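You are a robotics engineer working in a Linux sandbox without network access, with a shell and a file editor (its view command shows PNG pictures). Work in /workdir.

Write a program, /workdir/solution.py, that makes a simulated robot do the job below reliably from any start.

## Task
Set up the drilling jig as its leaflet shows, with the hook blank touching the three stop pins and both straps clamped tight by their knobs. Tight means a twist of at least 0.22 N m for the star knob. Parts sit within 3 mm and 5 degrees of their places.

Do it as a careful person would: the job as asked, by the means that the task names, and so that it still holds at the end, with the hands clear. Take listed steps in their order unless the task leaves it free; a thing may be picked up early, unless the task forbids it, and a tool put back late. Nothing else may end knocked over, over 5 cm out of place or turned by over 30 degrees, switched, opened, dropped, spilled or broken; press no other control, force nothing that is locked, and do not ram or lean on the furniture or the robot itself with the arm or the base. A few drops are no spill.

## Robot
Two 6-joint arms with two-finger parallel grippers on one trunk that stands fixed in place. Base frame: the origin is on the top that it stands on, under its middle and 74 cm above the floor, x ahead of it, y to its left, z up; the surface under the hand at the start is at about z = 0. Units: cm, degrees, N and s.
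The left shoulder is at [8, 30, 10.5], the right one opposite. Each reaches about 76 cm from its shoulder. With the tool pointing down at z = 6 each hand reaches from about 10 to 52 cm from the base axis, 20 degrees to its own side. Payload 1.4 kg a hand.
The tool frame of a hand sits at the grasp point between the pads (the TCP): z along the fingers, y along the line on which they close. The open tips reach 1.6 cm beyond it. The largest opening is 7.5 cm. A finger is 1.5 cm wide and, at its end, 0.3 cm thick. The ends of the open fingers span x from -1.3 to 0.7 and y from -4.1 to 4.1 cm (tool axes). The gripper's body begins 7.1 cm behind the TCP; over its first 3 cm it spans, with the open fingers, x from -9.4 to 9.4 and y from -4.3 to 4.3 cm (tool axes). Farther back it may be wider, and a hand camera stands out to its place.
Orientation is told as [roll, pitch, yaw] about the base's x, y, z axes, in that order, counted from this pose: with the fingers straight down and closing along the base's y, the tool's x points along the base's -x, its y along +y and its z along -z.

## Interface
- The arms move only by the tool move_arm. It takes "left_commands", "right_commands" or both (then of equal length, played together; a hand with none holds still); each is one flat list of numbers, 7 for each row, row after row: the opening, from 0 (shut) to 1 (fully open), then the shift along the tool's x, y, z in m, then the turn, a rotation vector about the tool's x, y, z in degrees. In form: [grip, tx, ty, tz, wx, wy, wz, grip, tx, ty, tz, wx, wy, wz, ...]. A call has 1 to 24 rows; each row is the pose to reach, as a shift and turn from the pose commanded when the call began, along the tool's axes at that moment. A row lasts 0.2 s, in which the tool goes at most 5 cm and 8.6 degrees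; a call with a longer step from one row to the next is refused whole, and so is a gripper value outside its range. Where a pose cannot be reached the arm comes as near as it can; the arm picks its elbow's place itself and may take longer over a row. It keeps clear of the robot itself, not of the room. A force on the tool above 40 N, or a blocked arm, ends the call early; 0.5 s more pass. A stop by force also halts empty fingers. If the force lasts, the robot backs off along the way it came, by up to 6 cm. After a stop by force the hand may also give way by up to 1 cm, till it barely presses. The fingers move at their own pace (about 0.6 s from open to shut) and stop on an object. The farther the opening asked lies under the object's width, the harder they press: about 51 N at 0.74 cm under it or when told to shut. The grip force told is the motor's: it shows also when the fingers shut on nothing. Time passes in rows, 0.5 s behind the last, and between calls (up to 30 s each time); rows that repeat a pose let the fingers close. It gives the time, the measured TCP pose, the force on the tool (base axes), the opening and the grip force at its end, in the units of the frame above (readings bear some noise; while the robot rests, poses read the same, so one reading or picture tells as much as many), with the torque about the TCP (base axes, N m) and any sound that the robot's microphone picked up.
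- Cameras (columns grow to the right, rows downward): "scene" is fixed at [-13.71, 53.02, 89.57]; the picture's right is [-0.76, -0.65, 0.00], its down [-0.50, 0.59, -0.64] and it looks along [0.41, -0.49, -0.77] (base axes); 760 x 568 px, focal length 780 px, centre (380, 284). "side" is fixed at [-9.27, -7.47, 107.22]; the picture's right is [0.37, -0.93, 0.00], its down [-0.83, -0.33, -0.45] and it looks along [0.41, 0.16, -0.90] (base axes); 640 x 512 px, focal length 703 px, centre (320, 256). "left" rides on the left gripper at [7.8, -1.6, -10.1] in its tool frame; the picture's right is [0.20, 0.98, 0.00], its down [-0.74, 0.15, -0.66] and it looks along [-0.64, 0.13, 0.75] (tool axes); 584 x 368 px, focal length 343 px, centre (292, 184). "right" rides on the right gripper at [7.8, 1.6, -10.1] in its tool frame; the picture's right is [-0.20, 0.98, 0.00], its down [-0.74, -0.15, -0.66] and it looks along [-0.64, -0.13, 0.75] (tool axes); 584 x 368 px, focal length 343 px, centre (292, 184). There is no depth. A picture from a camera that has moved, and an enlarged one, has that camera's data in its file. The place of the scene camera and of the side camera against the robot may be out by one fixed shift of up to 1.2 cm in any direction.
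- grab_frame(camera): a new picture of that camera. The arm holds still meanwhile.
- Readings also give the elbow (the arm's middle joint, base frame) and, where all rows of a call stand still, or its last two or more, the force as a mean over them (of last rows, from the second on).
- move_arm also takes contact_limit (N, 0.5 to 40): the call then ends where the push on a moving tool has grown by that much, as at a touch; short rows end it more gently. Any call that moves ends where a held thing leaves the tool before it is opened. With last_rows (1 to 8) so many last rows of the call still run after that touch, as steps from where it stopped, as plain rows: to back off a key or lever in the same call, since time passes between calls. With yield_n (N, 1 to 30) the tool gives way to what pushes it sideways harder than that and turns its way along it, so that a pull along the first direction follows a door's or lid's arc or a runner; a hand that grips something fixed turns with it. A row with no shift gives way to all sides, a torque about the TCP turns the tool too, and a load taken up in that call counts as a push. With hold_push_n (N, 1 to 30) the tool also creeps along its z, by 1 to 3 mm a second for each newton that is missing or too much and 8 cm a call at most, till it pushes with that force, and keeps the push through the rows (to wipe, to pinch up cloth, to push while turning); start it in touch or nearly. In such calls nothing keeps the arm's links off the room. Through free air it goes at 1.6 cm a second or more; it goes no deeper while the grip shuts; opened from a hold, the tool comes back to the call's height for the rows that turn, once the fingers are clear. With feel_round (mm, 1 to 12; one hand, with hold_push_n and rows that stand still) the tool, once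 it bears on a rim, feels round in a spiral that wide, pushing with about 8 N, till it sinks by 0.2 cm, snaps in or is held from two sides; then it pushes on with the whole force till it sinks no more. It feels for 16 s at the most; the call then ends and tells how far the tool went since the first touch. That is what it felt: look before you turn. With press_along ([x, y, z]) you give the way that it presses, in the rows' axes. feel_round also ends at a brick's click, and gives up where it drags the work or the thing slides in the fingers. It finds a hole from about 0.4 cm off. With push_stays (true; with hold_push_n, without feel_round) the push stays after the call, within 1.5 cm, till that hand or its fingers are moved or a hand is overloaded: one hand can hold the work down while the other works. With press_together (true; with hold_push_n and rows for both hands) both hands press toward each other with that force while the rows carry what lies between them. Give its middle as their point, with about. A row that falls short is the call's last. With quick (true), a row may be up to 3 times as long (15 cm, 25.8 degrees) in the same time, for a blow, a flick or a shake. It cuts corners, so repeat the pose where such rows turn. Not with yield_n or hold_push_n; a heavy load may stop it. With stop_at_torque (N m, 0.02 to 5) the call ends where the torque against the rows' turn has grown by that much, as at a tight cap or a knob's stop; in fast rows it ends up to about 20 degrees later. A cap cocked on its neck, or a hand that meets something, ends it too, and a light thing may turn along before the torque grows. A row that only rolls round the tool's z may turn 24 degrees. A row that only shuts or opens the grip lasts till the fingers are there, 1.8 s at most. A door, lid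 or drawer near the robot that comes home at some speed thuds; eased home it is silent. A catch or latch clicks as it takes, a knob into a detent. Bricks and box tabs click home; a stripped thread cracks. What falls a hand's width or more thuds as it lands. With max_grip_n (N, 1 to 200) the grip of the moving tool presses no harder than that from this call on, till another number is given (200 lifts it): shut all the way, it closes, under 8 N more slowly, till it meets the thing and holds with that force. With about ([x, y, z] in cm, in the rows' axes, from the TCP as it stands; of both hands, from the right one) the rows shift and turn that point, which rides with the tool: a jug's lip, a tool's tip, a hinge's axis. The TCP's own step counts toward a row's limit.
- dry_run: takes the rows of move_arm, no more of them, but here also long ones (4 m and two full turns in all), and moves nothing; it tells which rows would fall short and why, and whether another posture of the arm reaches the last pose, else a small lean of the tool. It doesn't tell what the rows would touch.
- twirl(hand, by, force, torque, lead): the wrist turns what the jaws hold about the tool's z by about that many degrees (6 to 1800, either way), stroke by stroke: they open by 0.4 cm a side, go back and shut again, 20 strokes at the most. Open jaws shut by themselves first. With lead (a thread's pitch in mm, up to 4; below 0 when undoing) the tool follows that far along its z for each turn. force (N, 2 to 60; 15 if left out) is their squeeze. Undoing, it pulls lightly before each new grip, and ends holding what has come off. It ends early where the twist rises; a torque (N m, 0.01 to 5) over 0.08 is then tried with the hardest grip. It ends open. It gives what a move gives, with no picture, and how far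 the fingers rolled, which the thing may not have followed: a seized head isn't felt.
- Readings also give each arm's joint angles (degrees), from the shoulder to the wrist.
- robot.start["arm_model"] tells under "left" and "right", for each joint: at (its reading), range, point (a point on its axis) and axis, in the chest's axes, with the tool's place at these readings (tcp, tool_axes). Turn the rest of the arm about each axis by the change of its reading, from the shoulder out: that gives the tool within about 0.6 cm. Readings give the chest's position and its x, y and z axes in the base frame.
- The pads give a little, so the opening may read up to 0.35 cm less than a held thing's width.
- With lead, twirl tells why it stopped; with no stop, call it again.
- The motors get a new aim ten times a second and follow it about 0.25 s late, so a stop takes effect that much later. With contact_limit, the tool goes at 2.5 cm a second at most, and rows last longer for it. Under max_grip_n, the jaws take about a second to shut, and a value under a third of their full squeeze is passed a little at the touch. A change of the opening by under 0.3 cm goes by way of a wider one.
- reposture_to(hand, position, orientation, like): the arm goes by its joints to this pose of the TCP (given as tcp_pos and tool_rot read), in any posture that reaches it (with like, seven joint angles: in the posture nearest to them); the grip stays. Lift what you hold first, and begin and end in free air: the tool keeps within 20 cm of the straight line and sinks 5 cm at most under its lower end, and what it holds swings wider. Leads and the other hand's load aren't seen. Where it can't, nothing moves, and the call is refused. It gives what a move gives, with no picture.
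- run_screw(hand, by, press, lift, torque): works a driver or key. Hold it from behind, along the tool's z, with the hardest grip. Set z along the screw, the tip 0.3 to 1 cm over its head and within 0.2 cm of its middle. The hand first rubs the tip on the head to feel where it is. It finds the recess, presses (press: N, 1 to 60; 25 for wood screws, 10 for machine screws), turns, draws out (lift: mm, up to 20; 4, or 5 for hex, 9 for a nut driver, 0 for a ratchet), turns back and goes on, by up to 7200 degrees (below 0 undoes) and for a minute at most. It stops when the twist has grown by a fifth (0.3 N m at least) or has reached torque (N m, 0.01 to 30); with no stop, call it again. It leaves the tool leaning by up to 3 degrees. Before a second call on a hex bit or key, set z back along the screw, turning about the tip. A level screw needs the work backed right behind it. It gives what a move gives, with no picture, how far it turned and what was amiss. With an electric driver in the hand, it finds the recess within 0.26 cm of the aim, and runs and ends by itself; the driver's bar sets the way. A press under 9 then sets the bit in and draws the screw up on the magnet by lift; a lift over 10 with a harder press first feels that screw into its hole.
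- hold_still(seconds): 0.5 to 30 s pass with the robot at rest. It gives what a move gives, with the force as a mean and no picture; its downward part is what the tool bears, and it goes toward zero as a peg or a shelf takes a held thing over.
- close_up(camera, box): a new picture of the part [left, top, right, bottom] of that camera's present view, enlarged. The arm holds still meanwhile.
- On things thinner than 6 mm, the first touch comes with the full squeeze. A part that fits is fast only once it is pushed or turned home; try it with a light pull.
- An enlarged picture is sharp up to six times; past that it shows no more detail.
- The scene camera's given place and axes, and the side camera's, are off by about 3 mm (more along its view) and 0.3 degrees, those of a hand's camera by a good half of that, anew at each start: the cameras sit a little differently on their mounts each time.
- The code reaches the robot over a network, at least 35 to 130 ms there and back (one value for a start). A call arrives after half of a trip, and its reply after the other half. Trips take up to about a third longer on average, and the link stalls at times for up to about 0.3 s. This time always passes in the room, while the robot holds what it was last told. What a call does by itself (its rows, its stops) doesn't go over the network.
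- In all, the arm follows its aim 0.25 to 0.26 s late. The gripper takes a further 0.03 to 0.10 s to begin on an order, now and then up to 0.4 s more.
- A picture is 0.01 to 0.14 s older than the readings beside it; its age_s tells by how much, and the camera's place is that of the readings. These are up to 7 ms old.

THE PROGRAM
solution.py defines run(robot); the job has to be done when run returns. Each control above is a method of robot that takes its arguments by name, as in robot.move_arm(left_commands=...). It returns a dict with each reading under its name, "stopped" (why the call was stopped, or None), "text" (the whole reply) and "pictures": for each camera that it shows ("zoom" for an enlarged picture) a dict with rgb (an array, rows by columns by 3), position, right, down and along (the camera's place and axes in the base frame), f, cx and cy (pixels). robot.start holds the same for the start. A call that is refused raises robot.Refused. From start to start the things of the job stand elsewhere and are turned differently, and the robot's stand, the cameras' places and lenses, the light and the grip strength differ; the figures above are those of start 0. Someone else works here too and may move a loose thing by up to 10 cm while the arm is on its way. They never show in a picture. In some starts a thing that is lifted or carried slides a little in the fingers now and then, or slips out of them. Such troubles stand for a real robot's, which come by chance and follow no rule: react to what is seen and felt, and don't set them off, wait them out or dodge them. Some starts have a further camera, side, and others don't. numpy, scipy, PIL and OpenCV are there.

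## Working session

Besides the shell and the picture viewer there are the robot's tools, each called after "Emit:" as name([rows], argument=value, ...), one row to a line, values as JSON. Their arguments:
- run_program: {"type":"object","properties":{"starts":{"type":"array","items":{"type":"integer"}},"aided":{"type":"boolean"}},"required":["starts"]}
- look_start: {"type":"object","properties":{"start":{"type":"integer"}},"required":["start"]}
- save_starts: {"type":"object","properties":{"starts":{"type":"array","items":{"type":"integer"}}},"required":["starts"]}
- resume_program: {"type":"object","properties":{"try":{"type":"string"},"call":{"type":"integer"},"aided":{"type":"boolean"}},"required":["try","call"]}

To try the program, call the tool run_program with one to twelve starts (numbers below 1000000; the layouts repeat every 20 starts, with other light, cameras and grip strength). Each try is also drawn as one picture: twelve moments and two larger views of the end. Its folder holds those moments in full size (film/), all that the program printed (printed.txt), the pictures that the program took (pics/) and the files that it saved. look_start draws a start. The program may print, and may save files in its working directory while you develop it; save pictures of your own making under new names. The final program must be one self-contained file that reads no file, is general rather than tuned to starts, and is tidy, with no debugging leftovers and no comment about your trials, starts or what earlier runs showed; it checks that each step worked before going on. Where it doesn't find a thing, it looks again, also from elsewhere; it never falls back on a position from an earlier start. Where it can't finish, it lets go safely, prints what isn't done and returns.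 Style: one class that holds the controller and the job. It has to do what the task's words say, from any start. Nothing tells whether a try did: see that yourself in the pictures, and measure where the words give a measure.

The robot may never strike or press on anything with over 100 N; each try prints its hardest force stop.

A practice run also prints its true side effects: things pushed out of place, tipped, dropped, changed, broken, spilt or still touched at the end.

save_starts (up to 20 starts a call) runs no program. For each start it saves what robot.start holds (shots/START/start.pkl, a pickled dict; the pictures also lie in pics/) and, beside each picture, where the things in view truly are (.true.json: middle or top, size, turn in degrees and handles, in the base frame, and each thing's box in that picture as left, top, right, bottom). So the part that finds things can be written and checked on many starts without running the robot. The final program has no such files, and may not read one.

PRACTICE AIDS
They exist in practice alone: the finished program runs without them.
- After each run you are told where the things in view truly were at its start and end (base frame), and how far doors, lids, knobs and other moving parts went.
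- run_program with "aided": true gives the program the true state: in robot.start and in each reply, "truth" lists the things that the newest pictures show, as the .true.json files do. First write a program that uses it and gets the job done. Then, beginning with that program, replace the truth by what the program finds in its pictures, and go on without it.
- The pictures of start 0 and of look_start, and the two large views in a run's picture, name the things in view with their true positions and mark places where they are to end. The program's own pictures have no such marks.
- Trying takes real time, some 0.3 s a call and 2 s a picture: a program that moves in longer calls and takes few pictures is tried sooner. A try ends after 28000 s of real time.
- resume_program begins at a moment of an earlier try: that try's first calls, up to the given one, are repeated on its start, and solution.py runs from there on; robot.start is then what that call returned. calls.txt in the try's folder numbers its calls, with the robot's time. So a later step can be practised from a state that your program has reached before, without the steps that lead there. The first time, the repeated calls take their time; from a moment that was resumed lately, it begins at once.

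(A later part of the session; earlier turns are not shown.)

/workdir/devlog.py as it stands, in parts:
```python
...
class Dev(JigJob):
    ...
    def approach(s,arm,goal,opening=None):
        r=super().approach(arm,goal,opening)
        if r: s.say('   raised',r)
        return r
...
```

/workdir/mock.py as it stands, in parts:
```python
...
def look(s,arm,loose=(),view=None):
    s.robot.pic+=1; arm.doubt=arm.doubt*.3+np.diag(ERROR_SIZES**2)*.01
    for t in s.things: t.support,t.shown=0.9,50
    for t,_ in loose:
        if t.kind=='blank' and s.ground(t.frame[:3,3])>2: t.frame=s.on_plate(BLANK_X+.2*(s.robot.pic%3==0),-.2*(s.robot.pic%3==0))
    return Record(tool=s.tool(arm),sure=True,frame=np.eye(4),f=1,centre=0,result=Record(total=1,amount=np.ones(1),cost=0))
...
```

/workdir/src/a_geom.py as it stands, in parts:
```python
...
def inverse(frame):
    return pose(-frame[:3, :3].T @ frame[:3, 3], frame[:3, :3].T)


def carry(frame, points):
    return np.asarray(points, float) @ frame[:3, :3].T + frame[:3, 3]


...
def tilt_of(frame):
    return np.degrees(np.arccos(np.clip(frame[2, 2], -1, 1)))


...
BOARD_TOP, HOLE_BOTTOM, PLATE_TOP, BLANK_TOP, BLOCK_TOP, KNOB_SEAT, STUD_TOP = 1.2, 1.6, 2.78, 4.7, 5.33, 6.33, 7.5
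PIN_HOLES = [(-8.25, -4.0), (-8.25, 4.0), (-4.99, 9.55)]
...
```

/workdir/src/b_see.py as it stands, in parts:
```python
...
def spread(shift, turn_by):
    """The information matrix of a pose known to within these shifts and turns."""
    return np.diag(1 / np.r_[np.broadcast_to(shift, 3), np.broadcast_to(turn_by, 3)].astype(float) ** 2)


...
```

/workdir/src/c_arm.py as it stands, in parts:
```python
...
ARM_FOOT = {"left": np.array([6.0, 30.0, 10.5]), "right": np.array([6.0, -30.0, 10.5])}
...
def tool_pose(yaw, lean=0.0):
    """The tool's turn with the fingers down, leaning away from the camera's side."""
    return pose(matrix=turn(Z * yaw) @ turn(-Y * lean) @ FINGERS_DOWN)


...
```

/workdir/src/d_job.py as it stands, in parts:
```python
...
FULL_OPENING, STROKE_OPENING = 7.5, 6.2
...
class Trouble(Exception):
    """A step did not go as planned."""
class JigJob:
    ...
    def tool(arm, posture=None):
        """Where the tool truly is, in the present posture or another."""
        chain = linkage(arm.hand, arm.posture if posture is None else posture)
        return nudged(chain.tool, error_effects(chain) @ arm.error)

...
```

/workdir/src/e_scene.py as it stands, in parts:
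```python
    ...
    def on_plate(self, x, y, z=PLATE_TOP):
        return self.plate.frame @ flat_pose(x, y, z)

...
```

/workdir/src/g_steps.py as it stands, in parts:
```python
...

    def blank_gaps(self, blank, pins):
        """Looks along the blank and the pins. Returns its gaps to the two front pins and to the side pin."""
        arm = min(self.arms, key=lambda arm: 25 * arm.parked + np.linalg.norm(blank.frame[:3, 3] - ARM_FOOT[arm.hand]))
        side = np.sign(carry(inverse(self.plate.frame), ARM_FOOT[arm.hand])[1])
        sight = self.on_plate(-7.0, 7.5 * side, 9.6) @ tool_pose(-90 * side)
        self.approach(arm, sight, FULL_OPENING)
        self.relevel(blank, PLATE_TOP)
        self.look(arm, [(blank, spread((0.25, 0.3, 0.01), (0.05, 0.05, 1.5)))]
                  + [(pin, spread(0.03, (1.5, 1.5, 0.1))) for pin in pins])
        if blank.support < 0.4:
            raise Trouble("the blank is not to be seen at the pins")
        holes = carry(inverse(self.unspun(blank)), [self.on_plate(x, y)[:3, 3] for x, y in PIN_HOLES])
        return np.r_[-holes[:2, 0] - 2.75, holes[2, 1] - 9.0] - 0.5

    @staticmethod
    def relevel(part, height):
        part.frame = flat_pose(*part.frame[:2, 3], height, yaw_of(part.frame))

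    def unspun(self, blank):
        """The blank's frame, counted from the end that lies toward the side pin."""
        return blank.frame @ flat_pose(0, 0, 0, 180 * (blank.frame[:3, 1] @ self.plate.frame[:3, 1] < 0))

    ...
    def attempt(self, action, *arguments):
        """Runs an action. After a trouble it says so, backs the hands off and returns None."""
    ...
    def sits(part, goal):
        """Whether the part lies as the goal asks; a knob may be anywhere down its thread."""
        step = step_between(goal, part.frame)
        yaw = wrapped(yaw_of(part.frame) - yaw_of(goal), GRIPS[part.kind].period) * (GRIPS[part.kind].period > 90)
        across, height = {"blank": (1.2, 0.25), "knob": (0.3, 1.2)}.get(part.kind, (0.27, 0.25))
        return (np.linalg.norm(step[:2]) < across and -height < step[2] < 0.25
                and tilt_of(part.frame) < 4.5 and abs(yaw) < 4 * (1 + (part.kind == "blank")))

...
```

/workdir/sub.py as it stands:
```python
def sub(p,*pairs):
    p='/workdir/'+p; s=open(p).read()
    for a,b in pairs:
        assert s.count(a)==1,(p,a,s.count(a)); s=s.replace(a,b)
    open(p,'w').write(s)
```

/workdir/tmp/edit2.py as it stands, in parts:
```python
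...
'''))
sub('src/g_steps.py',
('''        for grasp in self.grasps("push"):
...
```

```bash
cd /workdir; python3 - <<'E'
from sub import sub
sub('src/g_steps.py',('''    def blank_gaps(self, blank, pins):
        """Looks along the blank and the pins. Returns its gaps to the two front pins and to the side pin."""
        arm = min(self.arms, key=lambda arm: 25 * arm.parked + np.linalg.norm(blank.frame[:3, 3] - ARM_FOOT[arm.hand]))
        side = np.sign(carry(inverse(self.plate.frame), ARM_FOOT[arm.hand])[1])
        sight = self.on_plate(-7.0, 7.5 * side, 9.6) @ tool_pose(-90 * side)
        self.approach(arm, sight, FULL_OPENING)
        self.relevel(blank, PLATE_TOP)
        self.look(arm, [(blank, spread((0.25, 0.3, 0.01), (0.05, 0.05, 1.5)))]
                  + [(pin, spread(0.03, (1.5, 1.5, 0.1))) for pin in pins])
        if blank.support < 0.4:
            raise Trouble("the blank is not to be seen at the pins")
        holes = carry(inverse(self.unspun(blank)), [self.on_plate(x, y)[:3, 3] for x, y in PIN_HOLES])
        return np.r_[-holes[:2, 0] - 2.75, holes[2, 1] - 9.0] - 0.5
''','''    def sight_blank(self, arm, tool, blank, pins, information):
        """Fits the blank and the pins from this pose of the tool. Returns whether the blank is seen there."""
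        self.approach(arm, tool, FULL_OPENING)
        self.relevel(blank, PLATE_TOP)
        self.look(arm, [(blank, information)] + [(pin, spread(0.03, (1.5, 1.5, 0.1))) for pin in pins])
        return blank.support > 0.4

    def blank_gaps(self, blank, pins):
        """Looks along the blank's front, then along its end. Returns its gaps to the two front pins and to the side pin."""
        arm = min(self.arms, key=lambda arm: 25 * arm.parked + np.linalg.norm(blank.frame[:3, 3] - ARM_FOOT[arm.hand]))
        side = np.sign(carry(inverse(self.plate.frame), ARM_FOOT[arm.hand])[1])
        sights = [(arm, self.on_plate(-7.0, 7.5 * side, 9.6) @ tool_pose(-90 * side), spread((0.25, 0.3, 0.01), (0.05, 0.05, 1.5))),
                  (self.arms[0], self.on_plate(-8.0, 10.6, 9.6) @ tool_pose(0), spread((0.005, 0.3, 0.01), 0.02))]
        if not any([self.attempt(self.sight_blank, arm, tool, blank, pins, information) for arm, tool, information in sights]):
            raise Trouble("the blank is not to be seen at the pins")
        holes = carry(inverse(self.unspun(blank)), [self.on_plate(x, y)[:3, 3] for x, y in PIN_HOLES])
        return np.r_[-holes[:2, 0] - 2.75, holes[2, 1] - 9.0] - 0.5
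'''),
('''        across, height = {"blank": (1.2, 0.25), "knob": (0.3, 1.2)}.get(part.kind, (0.27, 0.25))
        return (np.linalg.norm(step[:2]) < across and -height < step[2] < 0.25
                and tilt_of(part.frame) < 4.5 and''','''        across, height, tilt = {"blank": (1.2, 0.25, 4.5), "knob": (0.3, 1.2, 8)}.get(part.kind, (0.27, 0.25, 4.5))
        return (np.linalg.norm(step[:2]) < across and -height < step[2] < 0.25
                and tilt_of(part.frame) < tilt and'''))
E
sed -n 80,140p devlog.py; cat mock.py | head -70; grep -n "def spread" -A8 src/*.py; grep -n "def step_between" -A8 src/*.py; grep -h -E "does not sit" runs/017_start2[78]/trace.txt
```

```text
    def find(s,view,kind,*a):
        p=super().find(view,kind,*a); s.say('   find',view.camera,kind,p is not None and f2(p[:3,3])); return p
    def find_board(s,view):
        r=super().find_board(view); s.say('board',view.camera,'%.2f'%r.total,f2(r.frame[:2,3]),'%.2f'%yaw_of(r.frame)); return r
    def register(s,view):
        r=super().register(view); s.say('   register',view.camera,'%.2f'%r); s.snap('room',None,view); return r
    def true_of(s,thing,frame=None):
        c=[t for t in s.robot.truth or [] if t['name']==NAMES[thing.kind]]; frame=thing.frame if frame is None else frame
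        if not c: return ''
        t=min(c,key=lambda t:np.linalg.norm(np.array(t['centre'][:2])-frame[:2,3]-s.shift_true())); return 'true%s y%d t%d z%s'%(f2(t['centre'][:2]-s.shift_true()),t['yaw'],t['tilt'],t['foot_top_z'][0])
    def shift_true(s):
        c=[t for t in s.robot.start.get('truth') or [] if 'template' in t['name']]
        return np.array(c[0]['centre'][:2])-TEMPLATE_REST-s.plate.frame[:2,3] if c else np.zeros(2)
    def dump(s):
        pickle.dump(s.LOG,open('log.pkl','wb')); pickle.dump(s.MOVES,open('moves.pkl','wb')); open('trace.txt','w').write('\n'.join(s.TEXT)+'\n')
        open('brief.txt','w').write('\n'.join(s.BRIEF+[' '.join(s.SUM)])+'\n'); _print(s.BRIEF[-1][:200] if s.BRIEF else '')
def run(robot):
    j=Dev(robot); j.SUM=[]; j.route=''
    try: j.work()
    except Exception: j.say(traceback.format_exc(),loud=True); j.say('CRASH',loud=True)
    j.dump()
# kinematic mock without pictures or contact: catches crashes and refused rows
import sys,pickle,os
from lay import truth
src=open('solution.py').read(); exec(src)
KINDS={'hook blank':('blank',90),'small drill bush':('small bush',0),'large drill bush':('large bush',0),'heel block':('block',90)}
class Mock:
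    class Refused(Exception): pass
    def __init__(s,k):
        s.start=pickle.load(open(f'/workdir/shots/{k}/start.pkl','rb')); s.start['truth']=truth(k); s.t=0; s.rng=np.random.default_rng(k); s.closed={}; s.tq=0; s.turns={}
        s.cmd={h:pose(s.start[h+'_tcp_pos'],Rotation.from_euler('xyz',s.start[h+'_tool_rot'],degrees=True).as_matrix()@FINGERS_DOWN) for h in ARM_FOOT}
        s.q={h:posture_for(h,s.cmd[h]) for h in ARM_FOOT}; s.w={h:7.5 for h in ARM_FOOT}
    def reply(s):
        r=dict(stopped=None,text='',t=s.t)
        for h in ARM_FOOT:
            T=linkage(h,s.q[h]).tool
            r.update({h+'_tcp_pos':T[:3,3],h+'_tool_rot':Rotation.from_matrix(T[:3,:3]@FINGERS_DOWN).as_euler('xyz',degrees=True),h+'_grip_width':s.w[h],h+'_wrist_force':[0,0,0],h+'_wrist_torque':[0,0,s.tq]})
        return r
    def move_arm(s,quick=False,**k):
        h=[h for h in ARM_FOOT if h+'_commands' in k][0]; rows=np.reshape(k[h+'_commands'],(-1,7)); assert len(rows)<=24; last=np.eye(4); C=s.cmd[h]; n=s.rng.normal(size=6)*[.05,.05,.05,.1,.1,.1]
        for r in rows:
            D=pose(r[1:4]*100,turn(r[4:])); d=step_between(last,D); last=D; m=3 if quick else 1
            assert np.linalg.norm(d[:3])<5*m and np.linalg.norm(d[3:])<8.6*m and 0<=r[0]<=1,(d,quick)
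            s.cmd[h]=C@D; a=posture_for(h,nudged(s.cmd[h],n)); f=friction_of(a)*1.1; s.q[h]=np.clip(s.q[h],a-f,a+f)
        w=r[0]*7.5; s.tq=0
        if w==0:
            tp=Dev.JOB.tool(Dev.JOB.arms[h=='right'],s.q[h]); near=[t for t in Dev.JOB.things[2:] if np.linalg.norm(t.frame[:2,3]-tp[:2,3])<5 and tp[2,3]-t.frame[2,3]<5]
            if s.closed.get(h): w=s.w[h]
            if near and k.get('max_grip_n'):
                t=min(near,key=lambda t:np.linalg.norm(t.frame[:3,3]+t.frame[:3,2]*GRIPS[t.kind].tip-tp[:3,3])); w=s.w[h] if s.closed.get(h) else Dev.JOB.WIDTH(t)-.1
                if t.kind=='knob' and quick and t.placed: t.frame=lifted(t.frame,-min(.2,t.frame[2,3]-KNOB_SEAT)); s.tq=.7*(t.frame[2,3]<KNOB_SEAT+.01)
        s.closed[h]=r[0]==0; s.w[h]=w; s.t+=len(rows)*.2+.5
        return s.reply()
def look(s,arm,loose=(),view=None):
    s.robot.pic+=1; arm.doubt=arm.doubt*.3+np.diag(ERROR_SIZES**2)*.01
    for t in s.things: t.support,t.shown=0.9,50
    for t,_ in loose:
        if t.kind=='blank' and s.ground(t.frame[:3,3])>2: t.frame=s.on_plate(BLANK_X+.2*(s.robot.pic%3==0),-.2*(s.robot.pic%3==0))
    return Record(tool=s.tool(arm),sure=True,frame=np.eye(4),f=1,centre=0,result=Record(total=1,amount=np.ones(1),cost=0))
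def survey(job):
    T=job.robot.truth; b=[t for t in T if 'template' in t['name']][0]['centre']; job.lay_out(flat_pose(b[0]-9.75,b[1]-26.5,0))
    for t in T:
        if t['name'] in KINDS:
            k,y=KINDS[t['name']]; job.things.append(job.new_part(k,job.resting(k,LIES[k][0],flat_pose(*t['centre'][:2],0,t['yaw']+y),obstacles_of(job.things))))
    job.choose_rests()
    for a in job.arms: job.look(a)
_pick=JigJob.pick
def pick(s,leg): s.cur=leg; return _pick(s,leg)
JigJob.pick=pick; JigJob.WIDTH=lambda s,t: s.cur.grasp.width if s.cur.part is t else GRIPS[t.kind].width
JigJob.look=look; JigJob.survey=survey; JigJob.watch=lambda s,a,fresh=False:(s.look(a),False)[1]
os.chdir('tmp')
for k in sys.argv[1:]:
    t0=time.process_time(); run(Mock(int(k))); _print(k,'cpu %.0f'%(time.process_time()-t0),'\n'.join(x[:600] for x in Dev.JOB.BRIEF[:-1][-5:]),' '.join(x.split('/')[0] for x in Dev.JOB.SUM if 'gap' not in x),flush=True)
src/b_see.py:98:def spread(shift, turn_by):
src/b_see.py-99-    """The information matrix of a pose known to within these shifts and turns."""
src/b_see.py-100-    return np.diag(1 / np.r_[np.broadcast_to(shift, 3), np.broadcast_to(turn_by, 3)].astype(float) ** 2)
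src/b_see.py-101-
src/b_see.py-102-
src/b_see.py-103-def share_of(found, weights, normals):
src/b_see.py-104-    """How much of the edges was found; the few that run across count as much as the many that run along."""
src/b_see.py-105-    found, sought = (np.linalg.det((normals.T * part) @ normals + (0.02 * part.sum() + 1e-6) * np.eye(2))
src/b_see.py-106-                     for part in (found, weights))
src/a_geom.py:48:def step_between(start, end):
src/a_geom.py-49-    return np.r_[end[:3, 3] - start[:3, 3], turn_vector(end[:3, :3] @ start[:3, :3].T)]
src/a_geom.py-50-
src/a_geom.py-51-
src/a_geom.py-52-def step_carrier(lever):
src/a_geom.py-53-    """The matrix that tells a body's small step at one point from its step at another, lever before it."""
src/a_geom.py-54-    return np.block([[np.eye(3), np.radians(np.cross(np.eye(3), lever)).T], [np.zeros((3, 3)), np.eye(3)]])
src/a_geom.py-55-
src/a_geom.py-56-
403|102|800s   does not sit knob [-0.01 -0.08 -0.34 5.59 2.62 -148.89] true[35.57 10.76] y-120 t0 z7.0
411|104|834s   does not sit knob [-0.04 -0.09 -0.41 5.73 2.84 -149.02] true[34.79 11.37] y-120 t0 z7.0
```

```bash
cd /workdir; cat src/b_see.py
```

```text
# ---------------------------------------------------------------- pictures

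def view_of(picture):
    """A picture made ready for edge fitting; its frame is the camera's (x right, y down, z along)."""
    rgb = np.asarray(picture["rgb"])[..., :3].astype(np.float32)
    level = np.log(rgb + 0.25 * rgb.mean())
    grey = level.mean(axis=2, keepdims=True)
    tones = np.concatenate([grey, 1.2 * (level - grey)], axis=2)
    axes = np.array([picture[name] for name in ("right", "down", "along")], float).T
    return Record(rgb=rgb, tones=cv2.GaussianBlur(tones, (0, 0), 0.7), f=picture["f"],
                  centre=np.array([picture["cx"], picture["cy"]]) - 0.5, size=np.array(rgb.shape[1::-1]),
                  frame=pose(picture["position"], Rotation.from_matrix(axes).as_matrix()),
                  blinds=[], maps={}, mask=1.0, known=None)


def project(view, points, frame=None):
    frame = view.frame if frame is None else frame
    local = (points - frame[:3, 3]) @ frame[:3, :3]
    return view.centre + view.f * local[..., :2] / np.maximum(local[..., 2:], 0.5)


def in_picture(view, pixels, border=3):
    return ((pixels > border) & (pixels < view.size - 1 - border)).all(axis=-1)


def sampled(image, pixels):
    grid = pixels.reshape(len(pixels), -1, 2).astype(np.float32)
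    values = cv2.remap(image, grid[..., 0], grid[..., 1], cv2.INTER_LINEAR, borderMode=cv2.BORDER_REPLICATE)
    return values.reshape(pixels.shape[:-1] + image.shape[2:])


def in_sight(view, points, things, whole=False):
    """Which points the picture shows, given the things and (unless whole) its border and the robot's own parts."""
    seen = (whole | in_picture(view, project(view, points))) & ((points - view.frame[:3, 3]) @ view.frame[:3, 2] > 2)
    for shape, frame, margin in view.blinds * (not whole) + [(thing.shape, thing.frame, -0.02) for thing in things]:
        index = np.flatnonzero(seen)
        if len(index):
            seen[index] = ~hidden_by(shape, frame, view.frame[:3, 3], points[index], margin)
    return seen


def likeness(view, points, bounds):
    """How well the picture's colour at each point keeps within the bounds, from 0.4 to 1."""
    columns, rows = np.clip(project(view, points).round().astype(int), 0, view.size - 1).T
    grey, red, green, blue = view.tones[rows, columns].T
    colours = np.c_[(grey - np.median(view.tones[::8, ::8, 0])) / 2.5, red - green, green - blue]
    return 0.4 + 0.6 * np.exp(-0.5 * (((colours - np.clip(colours, *bounds)) / 0.12) ** 2).sum(axis=1))


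def visible_edges(view, targets, things, whole=False):
    """The edge samples of the targets that the view shows, thinned to one in about three pixels."""
    rows = []
    for number, thing in enumerate(targets):
        points, steps, painted, weights = edges_of(thing.shape, carry(inverse(thing.frame), view.frame[:3, 3]))
        rows.append((points, carry(thing.frame, points), steps @ thing.frame[:3, :3].T, painted, weights,
                     np.full(len(points), number)))
    local, points, steps, painted, weights, owner = (np.concatenate(column) for column in zip(*rows))
    along = project(view, points + steps / 2) - project(view, points - steps / 2)
    length = np.linalg.norm(along, axis=1) + 1e-9
    keep = np.diff(np.floor(np.cumsum(np.minimum(length, 3)) / 3 + 1e-6), prepend=0) > 0
    keep[keep] = in_sight(view, points[keep], things, whole)
    along = along[keep] / length[keep, None]
    return Record(local=local[keep], points=points[keep], steps=steps[keep], owner=owner[keep],
                  painted=painted[keep], weights=weights[keep] * np.clip(length[keep] / 4, 0.75, 1.5),
                  pixels=project(view, points[keep]), along=along, normals=along[:, ::-1] * (-1, 1))


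def mark_known(view, things):
    """Notes in the view the edges that these things account for, so that no other thing can claim them."""
    edges = visible_edges(view, things, things)
    view.known, view.mask, view.maps = np.zeros((*view.size[::-1], 2), np.float32), 1.0, {}
    ends = np.round(project(view, edges.points[:, None] + edges.steps[:, None] * [[-0.7], [0.7]])).astype(int)
    for (a, b), normal in zip(ends.tolist(), edges.normals.tolist()):
        cv2.line(view.known, a, b, normal, 2)


def edge_candidates(view, edges, reach):
    """Offsets (pixels) and strengths (0 to 1) of the edges found across each sample."""
    offsets = np.arange(-reach - 2, reach + 3)
    line = edges.pixels[:, None] + offsets[None, :, None] * edges.normals[:, None]
    profile = sum(sampled(view.tones, line + shift * edges.along[:, None]) for shift in (-1.5, 0, 1.5)) / 3
    step = np.linalg.norm(profile[:, 2:] - profile[:, :-2], axis=2) / 2
    red = profile[..., 0] + profile[..., 1]
    padded = np.pad(red, ((0, 0), (1, 1)), mode="edge")
    groove = np.maximum(np.minimum(padded[:, :-4], padded[:, 4:]) - red[:, 1:-1], 0) / 1.5
    response = np.where(edges.painted[:, None], groove, step)
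    left, middle, right = response[:, :-2], response[:, 1:-1], response[:, 2:]
    peak = (middle >= left) & (middle > right)
    shift = np.where(peak, 0.5 * (left - right) / np.minimum(left - 2 * middle + right, -1e-9), 0)
    strengths = peak * middle ** 2 / (middle ** 2 + 0.035 ** 2)
    if view.known is not None:
        strengths *= 1 - 0.8 * (sampled(view.known, line[:, 2:-2]) * edges.normals[:, None]).sum(axis=2) ** 8
    return offsets[2:-2] + shift, strengths


def spread(shift, turn_by):
    """The information matrix of a pose known to within these shifts and turns."""
    return np.diag(1 / np.r_[np.broadcast_to(shift, 3), np.broadcast_to(turn_by, 3)].astype(float) ** 2)


def share_of(found, weights, normals):
    """How much of the edges was found; the few that run across count as much as the many that run along."""
    found, sought = (np.linalg.det((normals.T * part) @ normals + (0.02 * part.sum() + 1e-6) * np.eye(2))
                     for part in (found, weights))
    return np.sqrt(found / sought) if weights.sum() else 0.0


def fit(view, targets, things, priors, camera=None, widths=(5, 2.5, 1.2, 0.8)):
    """Moves the camera and the targets till the models' edges lie on the picture's.

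    priors maps a target's number to (frame, information); camera is (pivot frame, frame it is
    expected at, information). Returns the support found for each target and the poses' covariance.
    """
    free = list(priors)
    size = 6 * (len(free) + 1)
    pivot = camera[0] if camera else view.frame
    for width in widths:
        edges = visible_edges(view, targets, things)
        if not len(edges.points):
            return Record(share=np.zeros(len(targets)), amount=np.zeros(len(targets)), total=0.0,
                          pivot=pivot, covariance=np.eye(size) * 9, cost=0.0)
        offsets, strengths = edge_candidates(view, edges, int(2.5 * width + 1.5))
        local = (edges.points - view.frame[:3, 3]) @ view.frame[:3, :3]
        slope = np.c_[edges.normals, -(edges.normals * local[:, :2]).sum(axis=1) / local[:, 2]]
        slope = (slope * view.f / local[:, 2:]) @ view.frame[:3, :3].T

        def leverage(origin):
            return np.c_[slope, np.radians(np.cross(edges.points - origin, slope))]

        jacobian, information, pull = np.zeros((len(slope), size)), np.zeros((size, size)), np.zeros(size)
        information[:6, :6] = camera[2] if camera else spread(1e-4, 1e-4)
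        if camera:
            jacobian[:, :6], pull[:6] = -leverage(pivot[:3, 3]), step_between(pivot, camera[1])
        for slot, number in enumerate(free, 1):
            span = slice(6 * slot, 6 * slot + 6)
            jacobian[:, span] = leverage(targets[number].frame[:3, 3]) * (edges.owner == number)[:, None]
            information[span, span] = priors[number][1]
            pull[span] = step_between(targets[number].frame, priors[number][0])
        change = np.zeros(size)
        for _ in range(8):
            miss = offsets - (jacobian @ change)[:, None]
            belief = strengths ** 2 * np.exp(-0.5 * (miss / width) ** 2)
            total = belief.sum(axis=1)
            aim = (belief * offsets).sum(axis=1) / (total + 1e-9)
            weight = edges.weights * total / (total + 0.15) / (2 * max(width, 1.0) ** 2)
            normal = jacobian.T @ (jacobian * weight[:, None]) + information
            change = np.linalg.solve(normal, jacobian.T @ (weight * aim) + information @ pull)
        if camera:
            shift = nudged(pivot, change[:6]) @ inverse(pivot)
            pivot, view.frame = shift @ pivot, shift @ view.frame
            view.blinds = [(shape, shift @ frame, margin) for shape, frame, margin in view.blinds]
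        for slot, number in enumerate(free, 1):
            targets[number].frame = nudged(targets[number].frame, change[6 * slot:6 * slot + 6])
    miss = offsets - (jacobian @ change)[:, None]
    found = (strengths * np.exp(-0.5 * (miss / 1.0) ** 2)).max(axis=1) * edges.weights
    amount = np.bincount(edges.owner, edges.weights, len(targets))
    share = [share_of(found[own], edges.weights[own], edges.normals[own]) / target.shape.clarity
             for number, target in enumerate(targets) for own in [edges.owner == number]]
    return Record(share=share, amount=amount,
                  total=found.sum() / edges.weights.sum(), pivot=pivot, covariance=np.linalg.inv(normal),
                  cost=float((change - pull) @ information @ (change - pull)))


def direction_maps(view, blur):
    """For eight directions, how clearly an edge of that direction passes near each pixel."""
    if blur not in view.maps:
        across, down = (cv2.Sobel(view.tones, cv2.CV_32F, *order, ksize=3) / 8 for order in ((1, 0), (0, 1)))
        xx, yy, xy = ((a * b).sum(axis=2) for a, b in ((across, across), (down, down), (across, down)))
        angle = 0.5 * np.arctan2(2 * xy, xx - yy)
        clear = view.mask * (xx + yy) / (xx + yy + 0.035 ** 2)
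        if view.known is not None:
            clear *= 1 - (view.known[..., 0] * np.cos(angle) + view.known[..., 1] * np.sin(angle)) ** 8
        maps = []
        for normal in np.arange(8) * np.pi / 8:
            agree = np.cos(angle - normal) ** 2
            maps.append(cv2.GaussianBlur(clear * (agree ** 4 - 0.27), (0, 0), blur))
        view.maps[blur] = np.pad(np.array(maps, np.float32), ((0, 0), (1, 1), (1, 1)))
    return view.maps[blur]


def edge_scores(view, edges, pixels, blur, chosen=slice(None)):
    """How well the chosen samples match the picture's edges at each row of pixels."""
    maps, weights = direction_maps(view, blur), edges.weights[chosen]
    bins = np.round(np.arctan2(edges.normals[chosen, 1], edges.normals[chosen, 0]) / (np.pi / 8)).astype(int) % 8
    places = np.clip((pixels + 1.5).astype(int), 0, view.size + 1)
    return maps[bins[None], places[..., 1], places[..., 0]] @ weights / weights.sum()


def grid_of(reach, spacing):
    marks = np.arange(-int(reach / spacing), int(reach / spacing) + 1) * spacing
    return np.stack(np.meshgrid(marks, marks), axis=-1).reshape(-1, 2)


def camera_guesses(view, things, reach):
    """The likeliest frames of a camera whose picture may be shifted by up to reach pixels."""
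    edges, shifts, guesses = visible_edges(view, things, things), grid_of(reach, 3), []
    if len(edges.points) < 20:
        return []
    for roll in np.arange(-(reach // 20), reach // 20 + 1) * 2.0:
        for depth in (-0.8, 0, 0.8) if reach > 30 else (0,):
            frame = view.frame @ pose(Z * depth, turn(Z * roll))
            scores = edge_scores(view, edges, project(view, edges.points, frame) + shifts[:, None], 2.5)
            right, down = shifts[scores.argmax()]
            guesses.append((scores.max(), frame @ pose(matrix=turn(np.degrees([down, -right, 0]) / view.f))))
    return [frame for _, frame in sorted(guesses, key=lambda guess: -guess[0])[:3]]


def scale_at(view, point):
    """Pixels to the centimetre near a point."""
    return view.f / np.linalg.norm(point - view.frame[:3, 3])


def place_scores(view, things, shifts, blur, count, whole=True):
    """How well the picture shows the things under each shift, judged by about count samples of their edges."""
    edges = visible_edges(view, things, things, whole)
    if len(edges.points) < 6:
        return np.zeros(len(shifts))
    chosen = np.unique(np.linspace(0, len(edges.points) - 1, count).astype(int))
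    return edge_scores(view, edges, project(view, edges.points[chosen] + shifts[:, None]), blur, chosen)


def spot_scores(view, shape, frames, spots, spacing):
    """How well the picture shows a shape that is posed as each of the frames (rows) at each of the spots (columns)."""
    blur = max(0.7, round(0.7 * spacing * np.median(view.f / np.linalg.norm(spots - view.frame[:3, 3], axis=1)), 1))
    tiles = np.unique(spots[:, :2] // (view.frame[2, 3] / 4), axis=0, return_inverse=True)[1].ravel()
    scores = np.zeros((len(frames), len(spots)))
    for tile in range(tiles.max() + 1):
        near = spots[tiles == tile]
        for row, frame in enumerate(frames):
            model = Record(shape=shape, frame=pose(near.mean(axis=0)) @ frame)
            scores[row, tiles == tile] = place_scores(view, [model], near - near.mean(axis=0), blur, 60)
    return scores


def peaks_of(scores, places, apart, count):
    """The numbers of the best scores whose places lie apart."""
    found, scores = [], scores.copy()
    while len(found) < count and len(scores) and scores.max() > 0:
        found.append(scores.argmax())
        scores[np.linalg.norm(places - places[found[-1]], axis=1) < apart] = 0
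    return found


def fit_alone(view, shape, frame, others, prior, widths=(3, 1.5, 0.8)):
    """Fits one shape, starting from frame, with the camera and the other things held still."""
    model = Record(shape=shape, frame=frame)
    result = fit(view, [model], others + [model], {0: prior}, None, widths)
    return Record(frame=model.frame, support=result.share[0], amount=result.amount[0])


def fit_near(view, shape, frames, shifts, others, information):
    """The best fit of a shape that lies as one of the frames does, under one of the shifts."""
    blur, starts = max(1.0, round(0.06 * scale_at(view, frames[0][:3, 3]), 1)), [(0.0, frames[0])]
    for frame in frames:
        scores = place_scores(view, [Record(shape=shape, frame=frame)], shifts, blur, 150, whole=False)
        starts += [(scores[index], pose(shifts[index]) @ frame) for index in peaks_of(scores, shifts, 0.35, 3)]
    starts = [frame for _, frame in sorted(starts, key=lambda start: -start[0])[:5]]
    return max((fit_alone(view, shape, frame, others, (frame, information)) for frame in starts), key=lambda found: found.support)


def points_at(view, pixels, height):
    """Where the pixels' rays meet a level plane."""
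    rays = np.c_[(pixels - view.centre) / view.f, np.ones(len(pixels))] @ view.frame[:3, :3].T
    return view.frame[:3, 3] + rays * (height - view.frame[2, 3]) / np.minimum(rays[:, 2:], -0.05)
```

```bash
cd /workdir; cat src/a_geom.py src/c_arm.py
```

```text
"""Sets up the drilling jig as its leaflet shows (lengths in cm, angles in degrees)."""
from itertools import product
from types import SimpleNamespace as Record

import cv2
import numpy as np
from scipy.optimize import linprog
from scipy.spatial import ConvexHull
from scipy.spatial.transform import Rotation

X, Y, Z = np.eye(3)
BALL = np.vstack([np.eye(3), -np.eye(3), np.array(np.meshgrid(*[(-0.58, 0.58)] * 3)).reshape(3, -1).T])


# ---------------------------------------------------------------- poses

def turn(vector):
    return Rotation.from_rotvec(vector, degrees=True).as_matrix()


def turn_vector(matrix):
    return Rotation.from_matrix(matrix[:3, :3]).as_rotvec(degrees=True)


def pose(position=(0, 0, 0), matrix=np.eye(3)):
    out = np.eye(4)
    out[:3, :3], out[:3, 3] = matrix, position
    return out


def flat_pose(x, y, z, yaw=0.0):
    return pose((x, y, z), turn(Z * yaw))


def inverse(frame):
    return pose(-frame[:3, :3].T @ frame[:3, 3], frame[:3, :3].T)


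def carry(frame, points):
    return np.asarray(points, float) @ frame[:3, :3].T + frame[:3, 3]


def nudged(frame, step):
    """The frame shifted by step[:3] and turned about its own origin by step[3:]."""
    return pose(frame[:3, 3] + step[:3], turn(step[3:]) @ frame[:3, :3])


def step_between(start, end):
    return np.r_[end[:3, 3] - start[:3, 3], turn_vector(end[:3, :3] @ start[:3, :3].T)]


def step_carrier(lever):
    """The matrix that tells a body's small step at one point from its step at another, lever before it."""
    return np.block([[np.eye(3), np.radians(np.cross(np.eye(3), lever)).T], [np.zeros((3, 3)), np.eye(3)]])


def lifted(frame, height):
    return pose(frame[:3, 3] + Z * height, frame[:3, :3])


def unit(vector):
    return vector / np.linalg.norm(vector, axis=-1, keepdims=True)


def yaw_of(frame):
    return np.degrees(np.arctan2(frame[1, 0], frame[0, 0]))


def tilt_of(frame):
    return np.degrees(np.arccos(np.clip(frame[2, 2], -1, 1)))


def wrapped(angle, period=360.0):
    return (angle + period / 2) % period - period / 2


# ---------------------------------------------------------------- shapes
# A shape is a set of convex solids, which hide things and are in the way, and of edges to look for.

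def new_shape(spacing):
    return Record(spacing=spacing, solids=[], corners=[], rounds=[], points=np.zeros((0, 3)),
                  steps=np.zeros((0, 3)), painted=np.zeros(0, bool), weights=np.zeros(0), clarity=1.0)


def add_edge(shape, corners, weight=1.0, painted=False, spacing=None):
    corners = np.asarray(corners, float)
    for a, b in zip(corners[:-1], corners[1:]):
        count = max(1, round(np.linalg.norm(b - a) / (spacing or shape.spacing)))
        share = (np.arange(count)[:, None] + 0.5) / count
        shape.points = np.vstack([shape.points, a + share * (b - a)])
        shape.steps = np.vstack([shape.steps, np.tile((b - a) / count, (count, 1))])
        shape.painted = np.r_[shape.painted, np.full(count, painted)]
        shape.weights = np.r_[shape.weights, np.full(count, weight)]


def rectangle(x, y, length, width, z):
    signs = np.array([(-1, -1), (1, -1), (1, 1), (-1, 1), (-1, -1)])
    return np.c_[(x, y) + signs * (length / 2, width / 2), np.full(5, z)]


def circle(x, y, radius, z, count=16):
    angle = np.linspace(0, 2 * np.pi, count + 1)
    return np.c_[x + radius * np.cos(angle), y + radius * np.sin(angle), np.full(count + 1, z)]


def add_ring(shape, x, y, radius, z, weight=1.0, count=16):
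    add_edge(shape, circle(x, y, radius / np.cos(np.pi / count), z, count), weight, spacing=9)


def add_solid(shape, corners):
    hull = ConvexHull(corners)
    shape.solids.append(np.unique(hull.equations.round(6), axis=0))
    shape.corners.append(np.asarray(corners, float)[hull.vertices])


def add_box(shape, x, y, length, width, bottom, top, weight=1.0, foot=0.4, spacing=None):
    low, high = rectangle(x, y, length, width, bottom), rectangle(x, y, length, width, top)
    add_solid(shape, np.vstack([low[:4], high[:4]]))
    if weight:
        add_edge(shape, high, weight, spacing=spacing)
        add_edge(shape, low, weight * foot, spacing=spacing)
        for a, b in zip(low[:4], high[:4]):
            add_edge(shape, [a, b], weight * 0.6)


def add_cylinder(shape, x, y, radius, bottom, top, weight=1.0, foot=0.4, bevel=0.0):
    add_solid(shape, np.vstack([circle(x, y, radius - bevel / 2, z, 12)[:-1]
                                for z in (bottom + bevel / 2, top - bevel / 2)]))
    add_ring(shape, x, y, radius - bevel / 2, top - bevel / 3, weight)
    if foot:
        add_ring(shape, x, y, radius - bevel / 2, bottom + bevel / 3, weight * foot)
    shape.rounds.append((x, y, radius, bottom + bevel, top - bevel, weight))


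def edges_of(shape, eye):
    """Edge samples of a shape, with the outlines of its round parts as seen from eye (its own frame)."""
    points, steps, weights = [shape.points], [shape.steps], [shape.weights]
    for x, y, radius, bottom, top, weight in shape.rounds:
        away = np.hypot(eye[0] - x, eye[1] - y)
        if away < radius * 1.2:
            continue
        count = max(1, round((top - bottom) / 0.2))
        heights = bottom + (np.arange(count) + 0.5) / count * (top - bottom)
        for side in (-1, 1):
            angle = np.arctan2(eye[1] - y, eye[0] - x) + side * np.arccos(radius / away)
            points.append(np.c_[np.full(count, x + radius * np.cos(angle)),
                                np.full(count, y + radius * np.sin(angle)), heights])
            steps.append(np.tile(Z * (top - bottom) / count, (count, 1)))
            weights.append(np.full(count, weight))
    points = np.vstack(points)
    painted = np.r_[shape.painted, np.zeros(len(points) - len(shape.painted), bool)]
    return points, np.vstack(steps), painted, np.concatenate(weights)


def hidden_by(shape, frame, eye, points, margin=-0.02):
    """Which of the points the shape, standing at frame, hides from eye."""
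    back = inverse(frame)
    eye, rays = carry(back, eye), (points - eye) @ frame[:3, :3]
    hidden = np.zeros(len(points), bool)
    for planes in shape.solids:
        gap = margin - (planes[:, :3] @ eye + planes[:, 3])
        rate = rays @ planes[:, :3].T
        rate[np.abs(rate) < 1e-9] = 1e-9
        cut = gap / rate
        enters = np.where(rate < 0, cut, 0).max(axis=1)
        leaves = np.where(rate > 0, cut, 1).min(axis=1)
        hidden |= np.maximum(enters, 0) < np.minimum(leaves, 1)
    return hidden


def clearance(shape, frame, points):
    """About how far each point lies outside the shape (below zero: inside)."""
    local = carry(inverse(frame), points)
    return np.min([(local @ planes[:, :3].T + planes[:, 3]).max(axis=1) for planes in shape.solids], axis=0)


# The board and the plate are told from the point on the table under the plate's middle.
BOARD_TOP, HOLE_BOTTOM, PLATE_TOP, BLANK_TOP, BLOCK_TOP, KNOB_SEAT, STUD_TOP = 1.2, 1.6, 2.78, 4.7, 5.33, 6.33, 7.5
PIN_HOLES = [(-8.25, -4.0), (-8.25, 4.0), (-4.99, 9.55)]
STUDS = [(0.15, -6.82), (0.15, 6.82)]
BLOCK_X, BLANK_X, TEMPLATE_X = 5.77, -4.99, -6.56
TEMPLATE_PIN_HOLES = [(-1.69, -4.0), (-1.69, 4.0)]
BUSH_HOLES = {"small bush": (1.2, 2.25, 0.51), "large bush": (1.2, -2.25, 0.71)}
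PIN_RESTS = [(-8.76, 18.5), (-8.76, 24.0), (-8.76, 29.5)]
STRAP_RESTS = [(-2.95, -23.5), (3.85, -23.5)]
KNOB_RESTS = [(-6.25, -35.5), (2.75, -35.5)]
TEMPLATE_REST = (9.75, 26.5)


def board_shape():
    shape = new_shape(0.3)
    add_box(shape, 12.25, 0, 52, 86, 0, BOARD_TOP, 0.5, spacing=0.7)
    for x, y in [(-7.76, 12.87), (-7.76, -12.87), (7.76, 12.87), (7.76, -12.87), (-11.13, 0), (11.13, 0)]:
        add_cylinder(shape, x, y, 0.76, BOARD_TOP, 2.2, 0.6, 0)
    for x, y in PIN_RESTS:
        add_box(shape, x, y, 2.66, 2.66, BOARD_TOP, 2.5, 0.6)
        add_ring(shape, x, y, 0.55, 2.5, 0.6)
    for y, size, radius in [(-19, 2.66, 0.55), (-25, 3.06, 0.75)]:
        add_box(shape, -9.75, y, size, size, BOARD_TOP, 1.92, 0.6)
        add_ring(shape, -9.75, y, radius, 1.92, 0.6)
    for (x, y), length, side in [(rest, 2.5, 4) for rest in STRAP_RESTS] + [(TEMPLATE_REST, 5, 6.24)]:
        for offset in (-side, side):
            add_box(shape, x, y + offset, length, 0.8, BOARD_TOP, 2.2, 0.3)
    for x, y in KNOB_RESTS:
        add_cylinder(shape, x, y, 0.9, BOARD_TOP, 2.0, 0.3, 0)
    add_solid(shape, [(x, y, z) for x, z in [(18.8, 1.2), (34, 27.7), (38, 1.2)] for y in (-21, 21)])
    return shape


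def plate_shape():
    shape = new_shape(0.3)
    add_box(shape, 0, 0, 20.5, 24, BOARD_TOP, PLATE_TOP - 0.07, 0.8, 0.3)
    add_edge(shape, rectangle(BLANK_X, 0, 5.42, 17.94, PLATE_TOP), 1.5, painted=True)
    for x, y in PIN_HOLES:
        add_ring(shape, x, y, 0.537, PLATE_TOP - 0.07)
    for x, y in STUDS:
        add_edge(shape, rectangle(BLOCK_X, y, 7.56, 5.02, PLATE_TOP), 1.5, painted=True)
        add_cylinder(shape, x, y, 0.375, PLATE_TOP, STUD_TOP, 1.5, 0.5, 0.06)
        for side in (-2.86, 2.86):
            add_cylinder(shape, BLOCK_X + side, y, 0.42, PLATE_TOP, 3.45, 0.15, 0, 0.15)
    return shape


def part_shapes():
    """The parts, each told from the middle of its underside."""
    shapes = {kind: new_shape(0.25) for kind in
              ("pin", "blank", "template", "small bush", "large bush", "block", "strap", "knob")}
    add_cylinder(shapes["pin"], 0, 0, 0.5, 0, 4.5, foot=1, bevel=0.12)
    add_box(shapes["blank"], 0, 0, 5.5, 18, 0, 1.87)
    add_box(shapes["template"], 0, 0, 5.8, 17, 0.02, 0.56, foot=0.7)
    for x, y, radius in [(*hole, 0.525) for hole in TEMPLATE_PIN_HOLES] + list(BUSH_HOLES.values()):
        add_ring(shapes["template"], x, y, radius, 0.56, 1.5, 20)
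    for kind, head, shank, bore in [("small bush", 0.88, 0.49, 0.27), ("large bush", 1.13, 0.69, 0.43)]:
        add_cylinder(shapes[kind], 0, 0, shank, 0, 0.6, 0.5, 1)
        add_cylinder(shapes[kind], 0, 0, head, 0.6, 1.9, foot=0.8, bevel=0.06)
        add_ring(shapes[kind], 0, 0, bore, 1.9)
    add_box(shapes["block"], 0, 0, 7.62, 5.08, 0, 2.51)
    for x in np.arange(-2, 3) * 1.43:
        for y in (-1.55, 0, 1.55):
            add_ring(shapes["block"], x, y, 0.465, 2.51, 0.8, 10)
    add_box(shapes["strap"], 0, 0, 11.95, 2.13, 0.09, 0.92, foot=0.8)
    add_ring(shapes["strap"], 0, 0, 0.48, 1)
    add_cylinder(shapes["knob"], 0, 0, 1.03, 0, 1.3, 0.7, 1)
    add_solid(shapes["knob"], np.vstack([circle(0, 0, 1.5, z, 12)[:-1] for z in (1.33, 2.38)]))
    angle = np.linspace(0, 2 * np.pi, 61)
    radius = 1.71 + 0.23 * np.cos(6 * angle)
    add_edge(shapes["knob"], np.c_[radius * np.cos(angle), radius * np.sin(angle), np.full(61, 2.40)], 1)
    add_edge(shapes["knob"], np.c_[radius * np.cos(angle), radius * np.sin(angle), np.full(61, 1.30)], 0.7)
    shapes["pin"].clarity, shapes["knob"].clarity = 0.85, 0.68
    return shapes


def finger_shape(side):
    """One finger in the tool's frame, with its inner face at y = 0."""
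    shape = new_shape(0.25)
    levels = [(1.56, 0.59, -0.71, 0.26), (-1.31, 0.73, -2.72, 0.66), (-5.0, 0.9, -5.32, 2.0), (-5.6, 0.9, -10.1, 2.4),
              (-9.0, 0.9, -10.1, 2.4)]
    for pair in zip(levels[:-1], levels[1:]):
        add_solid(shape, [(x, side * y, z) for z, near, far, thick in pair for x in (near, far) for y in (0, thick)])
    outer = [(near, side * thick, z) for z, near, far, thick in levels[2::-1]]
    add_edge(shape, outer + [(0.59, 0, 1.56), (-0.71, 0, 1.56), (-4.4, 0, -3.69)])
    return shape


def palm_shape(camera_side):
    """The gripper's body and the camera's housing, in the tool's frame."""
    shape = new_shape(1)
    add_box(shape, -4.25, 0, 10.3, 8.6, -10.1, -6.7, 0)
    add_box(shape, 8.5, 1.6 * camera_side, 3.0, 3.4, -12.8, -8.9, 0)
    return shape


def room_shape():
    """The table, and the room that the arms keep within, told from the board."""
    shape = new_shape(1)
    add_box(shape, 0, 0, 200, 300, -20, 0, 0)
    add_box(shape, 59.5, 0, 40, 300, 0, 100, 0)
    add_box(shape, 0, -80.5, 200, 40, 0, 100, 0)
    return shape


def skin_of(corners, spacing):
    """Points all over the surface of a convex solid."""
    points = []
    for a, b, c in corners[ConvexHull(corners).simplices]:
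        count = int(max(np.linalg.norm(b - a), np.linalg.norm(c - a), np.linalg.norm(c - b)) / spacing * 1.5) + 1
        points += [a + (b - a) * i / count + (c - a) * j / count for i in range(count + 1) for j in range(count + 1 - i)]
    points = np.array(points)
    return np.vstack([corners, points[np.unique(np.round(points / spacing), axis=0, return_index=True)[1]]])


# ---------------------------------------------------------------- arms
# A posture is (swing, shoulder, elbow, wrist pitch, wrist yaw, roll), counted alike for both arms.

ARM_FOOT = {"left": np.array([6.0, 30.0, 10.5]), "right": np.array([6.0, -30.0, 10.5])}
UPPER_ARM, FOREARM, ELBOW_BEND = 26.4, np.hypot(24.5, 6.0), np.degrees(np.arctan2(6.0, 24.5))
WRIST_DROP, TOOL_ASIDE, TOOL_LENGTH = 7.4, 4.4, 16.63
JOINT_LOW, JOINT_HIGH = np.array([-120, -60, 28, -88, -45, -118.0]), np.array([120, 110, 165, 88, 45, 118.0])
FINGERS_DOWN = np.diag([-1.0, 1.0, -1.0])


def cross(a, b):
    return np.array([a[1] * b[2] - a[2] * b[1], a[2] * b[0] - a[0] * b[2], a[0] * b[1] - a[1] * b[0]])


def posture_for(hand, tool):
    """The posture that puts the tool at this pose; out of reach, it breaks a joint's limit."""
    ahead, along = tool[:3, 0], tool[:3, 2]
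    wrist = tool[:3, 3] - TOOL_ASIDE * ahead - TOOL_LENGTH * along - ARM_FOOT[hand]
    swing = np.arctan2(wrist[1], wrist[0])
    out, side = np.array([np.cos(swing), np.sin(swing), 0]), np.array([-np.sin(swing), np.cos(swing), 0])
    hinge = unit(cross(along, side))
    knuckle = wrist - WRIST_DROP * cross(side, hinge)
    radius, height = knuckle @ out - 2.0, knuckle[2]
    span = np.clip(np.hypot(radius, height), 2, UPPER_ARM + FOREARM - 1e-6)
    shoulder = np.arctan2(radius, height) - np.arccos((UPPER_ARM ** 2 + span ** 2 - FOREARM ** 2) / (2 * UPPER_ARM * span))
    elbow = np.pi - np.arccos((UPPER_ARM ** 2 + FOREARM ** 2 - span ** 2) / (2 * UPPER_ARM * FOREARM)) + np.radians(ELBOW_BEND)
    pitch = np.pi + np.arctan2(-hinge[2], hinge @ out) - shoulder - elbow
    roll = np.arctan2(-ahead @ cross(along, hinge), -ahead @ hinge)
    return np.degrees([swing, shoulder, elbow, pitch, np.arcsin(along @ side), roll])


def linkage(hand, posture):
    """The tool's pose, and a point on each joint's axis with that axis, in this posture."""
    swing, shoulder, elbow, pitch, yaw, roll = np.radians(posture)
    out, side = np.array([np.cos(swing), np.sin(swing), 0]), np.array([-np.sin(swing), np.cos(swing), 0])
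    slope, dip = shoulder + elbow - np.radians(ELBOW_BEND), shoulder + elbow + pitch - np.pi
    points = [ARM_FOOT[hand], ARM_FOOT[hand] + 2.0 * out]
    points.append(points[1] + UPPER_ARM * (out * np.sin(shoulder) + Z * np.cos(shoulder)))
    points.append(points[2] + FOREARM * (out * np.sin(slope) + Z * np.cos(slope)))
    hinge = out * np.cos(dip) - Z * np.sin(dip)
    drop = cross(side, hinge)
    wrist = points[3] + WRIST_DROP * drop
    along = drop * np.cos(yaw) + side * np.sin(yaw)
    ahead = -hinge * np.cos(roll) - cross(along, hinge) * np.sin(roll)
    tool = pose(wrist + TOOL_ASIDE * ahead + TOOL_LENGTH * along, np.array([ahead, cross(along, ahead), along]).T)
    return Record(tool=tool, points=np.array(points + [wrist, wrist]), axes=np.array([Z, side, side, side, hinge, along]))


def way_length(hand, start, end):
    """How long the way between two postures is; a turn of 1.9 degrees counts as a centimetre."""
    step, turns = step_between(linkage(hand, start).tool, linkage(hand, end).tool), np.abs(end - start)
    return max(np.linalg.norm(step[:3]), max(np.linalg.norm(step[3:]), turns[5]) / 1.9, turns @ (0.6, 0.3, 0.2, 0.1, 0.1, 0.1))


def slack_of(posture):
    """How many degrees the posture keeps from the nearest joint limit."""
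    return min((posture - JOINT_LOW).min(), (JOINT_HIGH - posture).min())


def tool_pose(yaw, lean=0.0):
    """The tool's turn with the fingers down, leaning away from the camera's side."""
    return pose(matrix=turn(Z * yaw) @ turn(-Y * lean) @ FINGERS_DOWN)


def camera_mount(side):
    axes = np.array([(-side * 0.203, 0.979, 0), (-0.7389, -side * 0.153, -0.656), (-0.6425, -side * 0.133, 0.7546)])
    return pose((7.78, side * 1.6, -10.11), Rotation.from_matrix(axes.T).as_matrix())


# What the readings may be out by: joint zeros, the foot's place and tilt, the tool's place and turn,
# the sag of shoulder and elbow, and last the play in each joint.
ERROR_SIZES = np.array([2.5] * 6 + [1.2, 1.2, 0.8, 0.4, 0.4] + [0.4] * 6 + [1.0] * 2 + [0.15] * 6)


def error_effects(chain):
    """The tool's shift and turn for one unit of each error, as columns."""
    place, axes = chain.tool[:3, 3], chain.tool[:3, :3].T
    joints = np.c_[np.radians(np.cross(chain.axes, place - chain.points)), chain.axes]
    tilts = np.c_[np.radians(np.cross([X, Y], place - chain.points[0])), [X, Y]]
    levers = np.cross(chain.points[4] - chain.points[1:3], -Z) @ chain.axes[1] / 30
    still = np.zeros((3, 3))
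    return np.vstack([joints, np.c_[np.eye(3), still], tilts, np.c_[axes, still], np.c_[still, axes],
                      joints[1:3] * levers[:, None], joints]).T


def friction_of(posture):
    """About how far each joint rests behind its aim."""
    return np.array([0.15, 0.12 + 0.0075 * abs(posture[1]), 0.26, 0.22, 0.27, 0.21])


def sag_of(chain, mass, point):
    """About how far each joint gives way to a mass (kg) at a point."""
    torques = (np.cross(point - chain.points, -0.0981 * mass * Z) * chain.axes).sum(axis=1)
    return torques * (0.45, 0.45, 0.45, 1.5, 2.3, 2.3)


def arm_balls(chain):
    """Middles and radii of balls that hold the arm, from its foot to the gripper's body."""
    foot, shoulder, elbow, knuckle, wrist = chain.points[:5]
    hinge, along = chain.axes[4:]
    crook = elbow + 5 * cross(unit(knuckle - elbow), chain.axes[2])
    links = [(foot - 8 * Z, shoulder, 3, 5.0), (shoulder, elbow, 7, 4.2), (elbow, crook, 2, 6.0), (crook, knuckle, 7, 4.6),
             (wrist + 4.5 * hinge, wrist + 7.2 * hinge, 2, 4.0), (wrist, wrist + 5.5 * along, 3, 3.6)]
    return (np.vstack([np.linspace(a, b, count) for a, b, count, _ in links]),
            np.concatenate([np.full(count, radius) for _, _, count, radius in links]))


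def obstacles_of(things):
    """The things' solids, made ready for many questions about distance."""
    planes, boxes = [], []
    for thing in things:
        for solid, corners in zip(thing.shape.solids, thing.shape.corners):
            normals, corners = solid[:, :3] @ thing.frame[:3, :3].T, carry(thing.frame, corners)
            planes.append(np.c_[normals, solid[:, 3] - normals @ thing.frame[:3, 3]])
            boxes.append((corners.min(axis=0), corners.max(axis=0)))
    return Record(planes=planes, low=np.array(boxes)[:, 0], high=np.array(boxes)[:, 1])


def heights_of(obstacles, points):
    """How high the obstacles reach at each point's place on the table."""
    places, heights = np.atleast_2d(points)[:, :2], np.zeros(len(np.atleast_2d(points)))
    for planes, low, high in zip(obstacles.planes, obstacles.low, obstacles.high):
        index, upward = np.flatnonzero(((places > low[:2]) & (places < high[:2])).all(axis=1)), planes[planes[:, 2] > 0.3]
        tops = (-(places[index] @ upward[:, :2].T + upward[:, 3]) / upward[:, 2]).min(axis=1)
        inside = (np.c_[places[index], tops - 0.01] @ planes[:, :3].T + planes[:, 3]).max(axis=1) < 0
        heights[index] = np.maximum(heights[index], tops * inside)
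    return heights


def gap_to(obstacles, points, radii=0.0, limit=3.0):
    """About the least distance between the obstacles and balls at these points, up to limit."""
    reach = limit + np.max(radii)
    near = ((obstacles.low < points.max(axis=0) + reach) & (obstacles.high > points.min(axis=0) - reach)).all(axis=1)
    for index in np.flatnonzero(near):
        planes = obstacles.planes[index]
        limit = min(limit, ((planes[:, :3] @ points.T + planes[:, 3:]).max(axis=0) - radii).min())
    return limit
```

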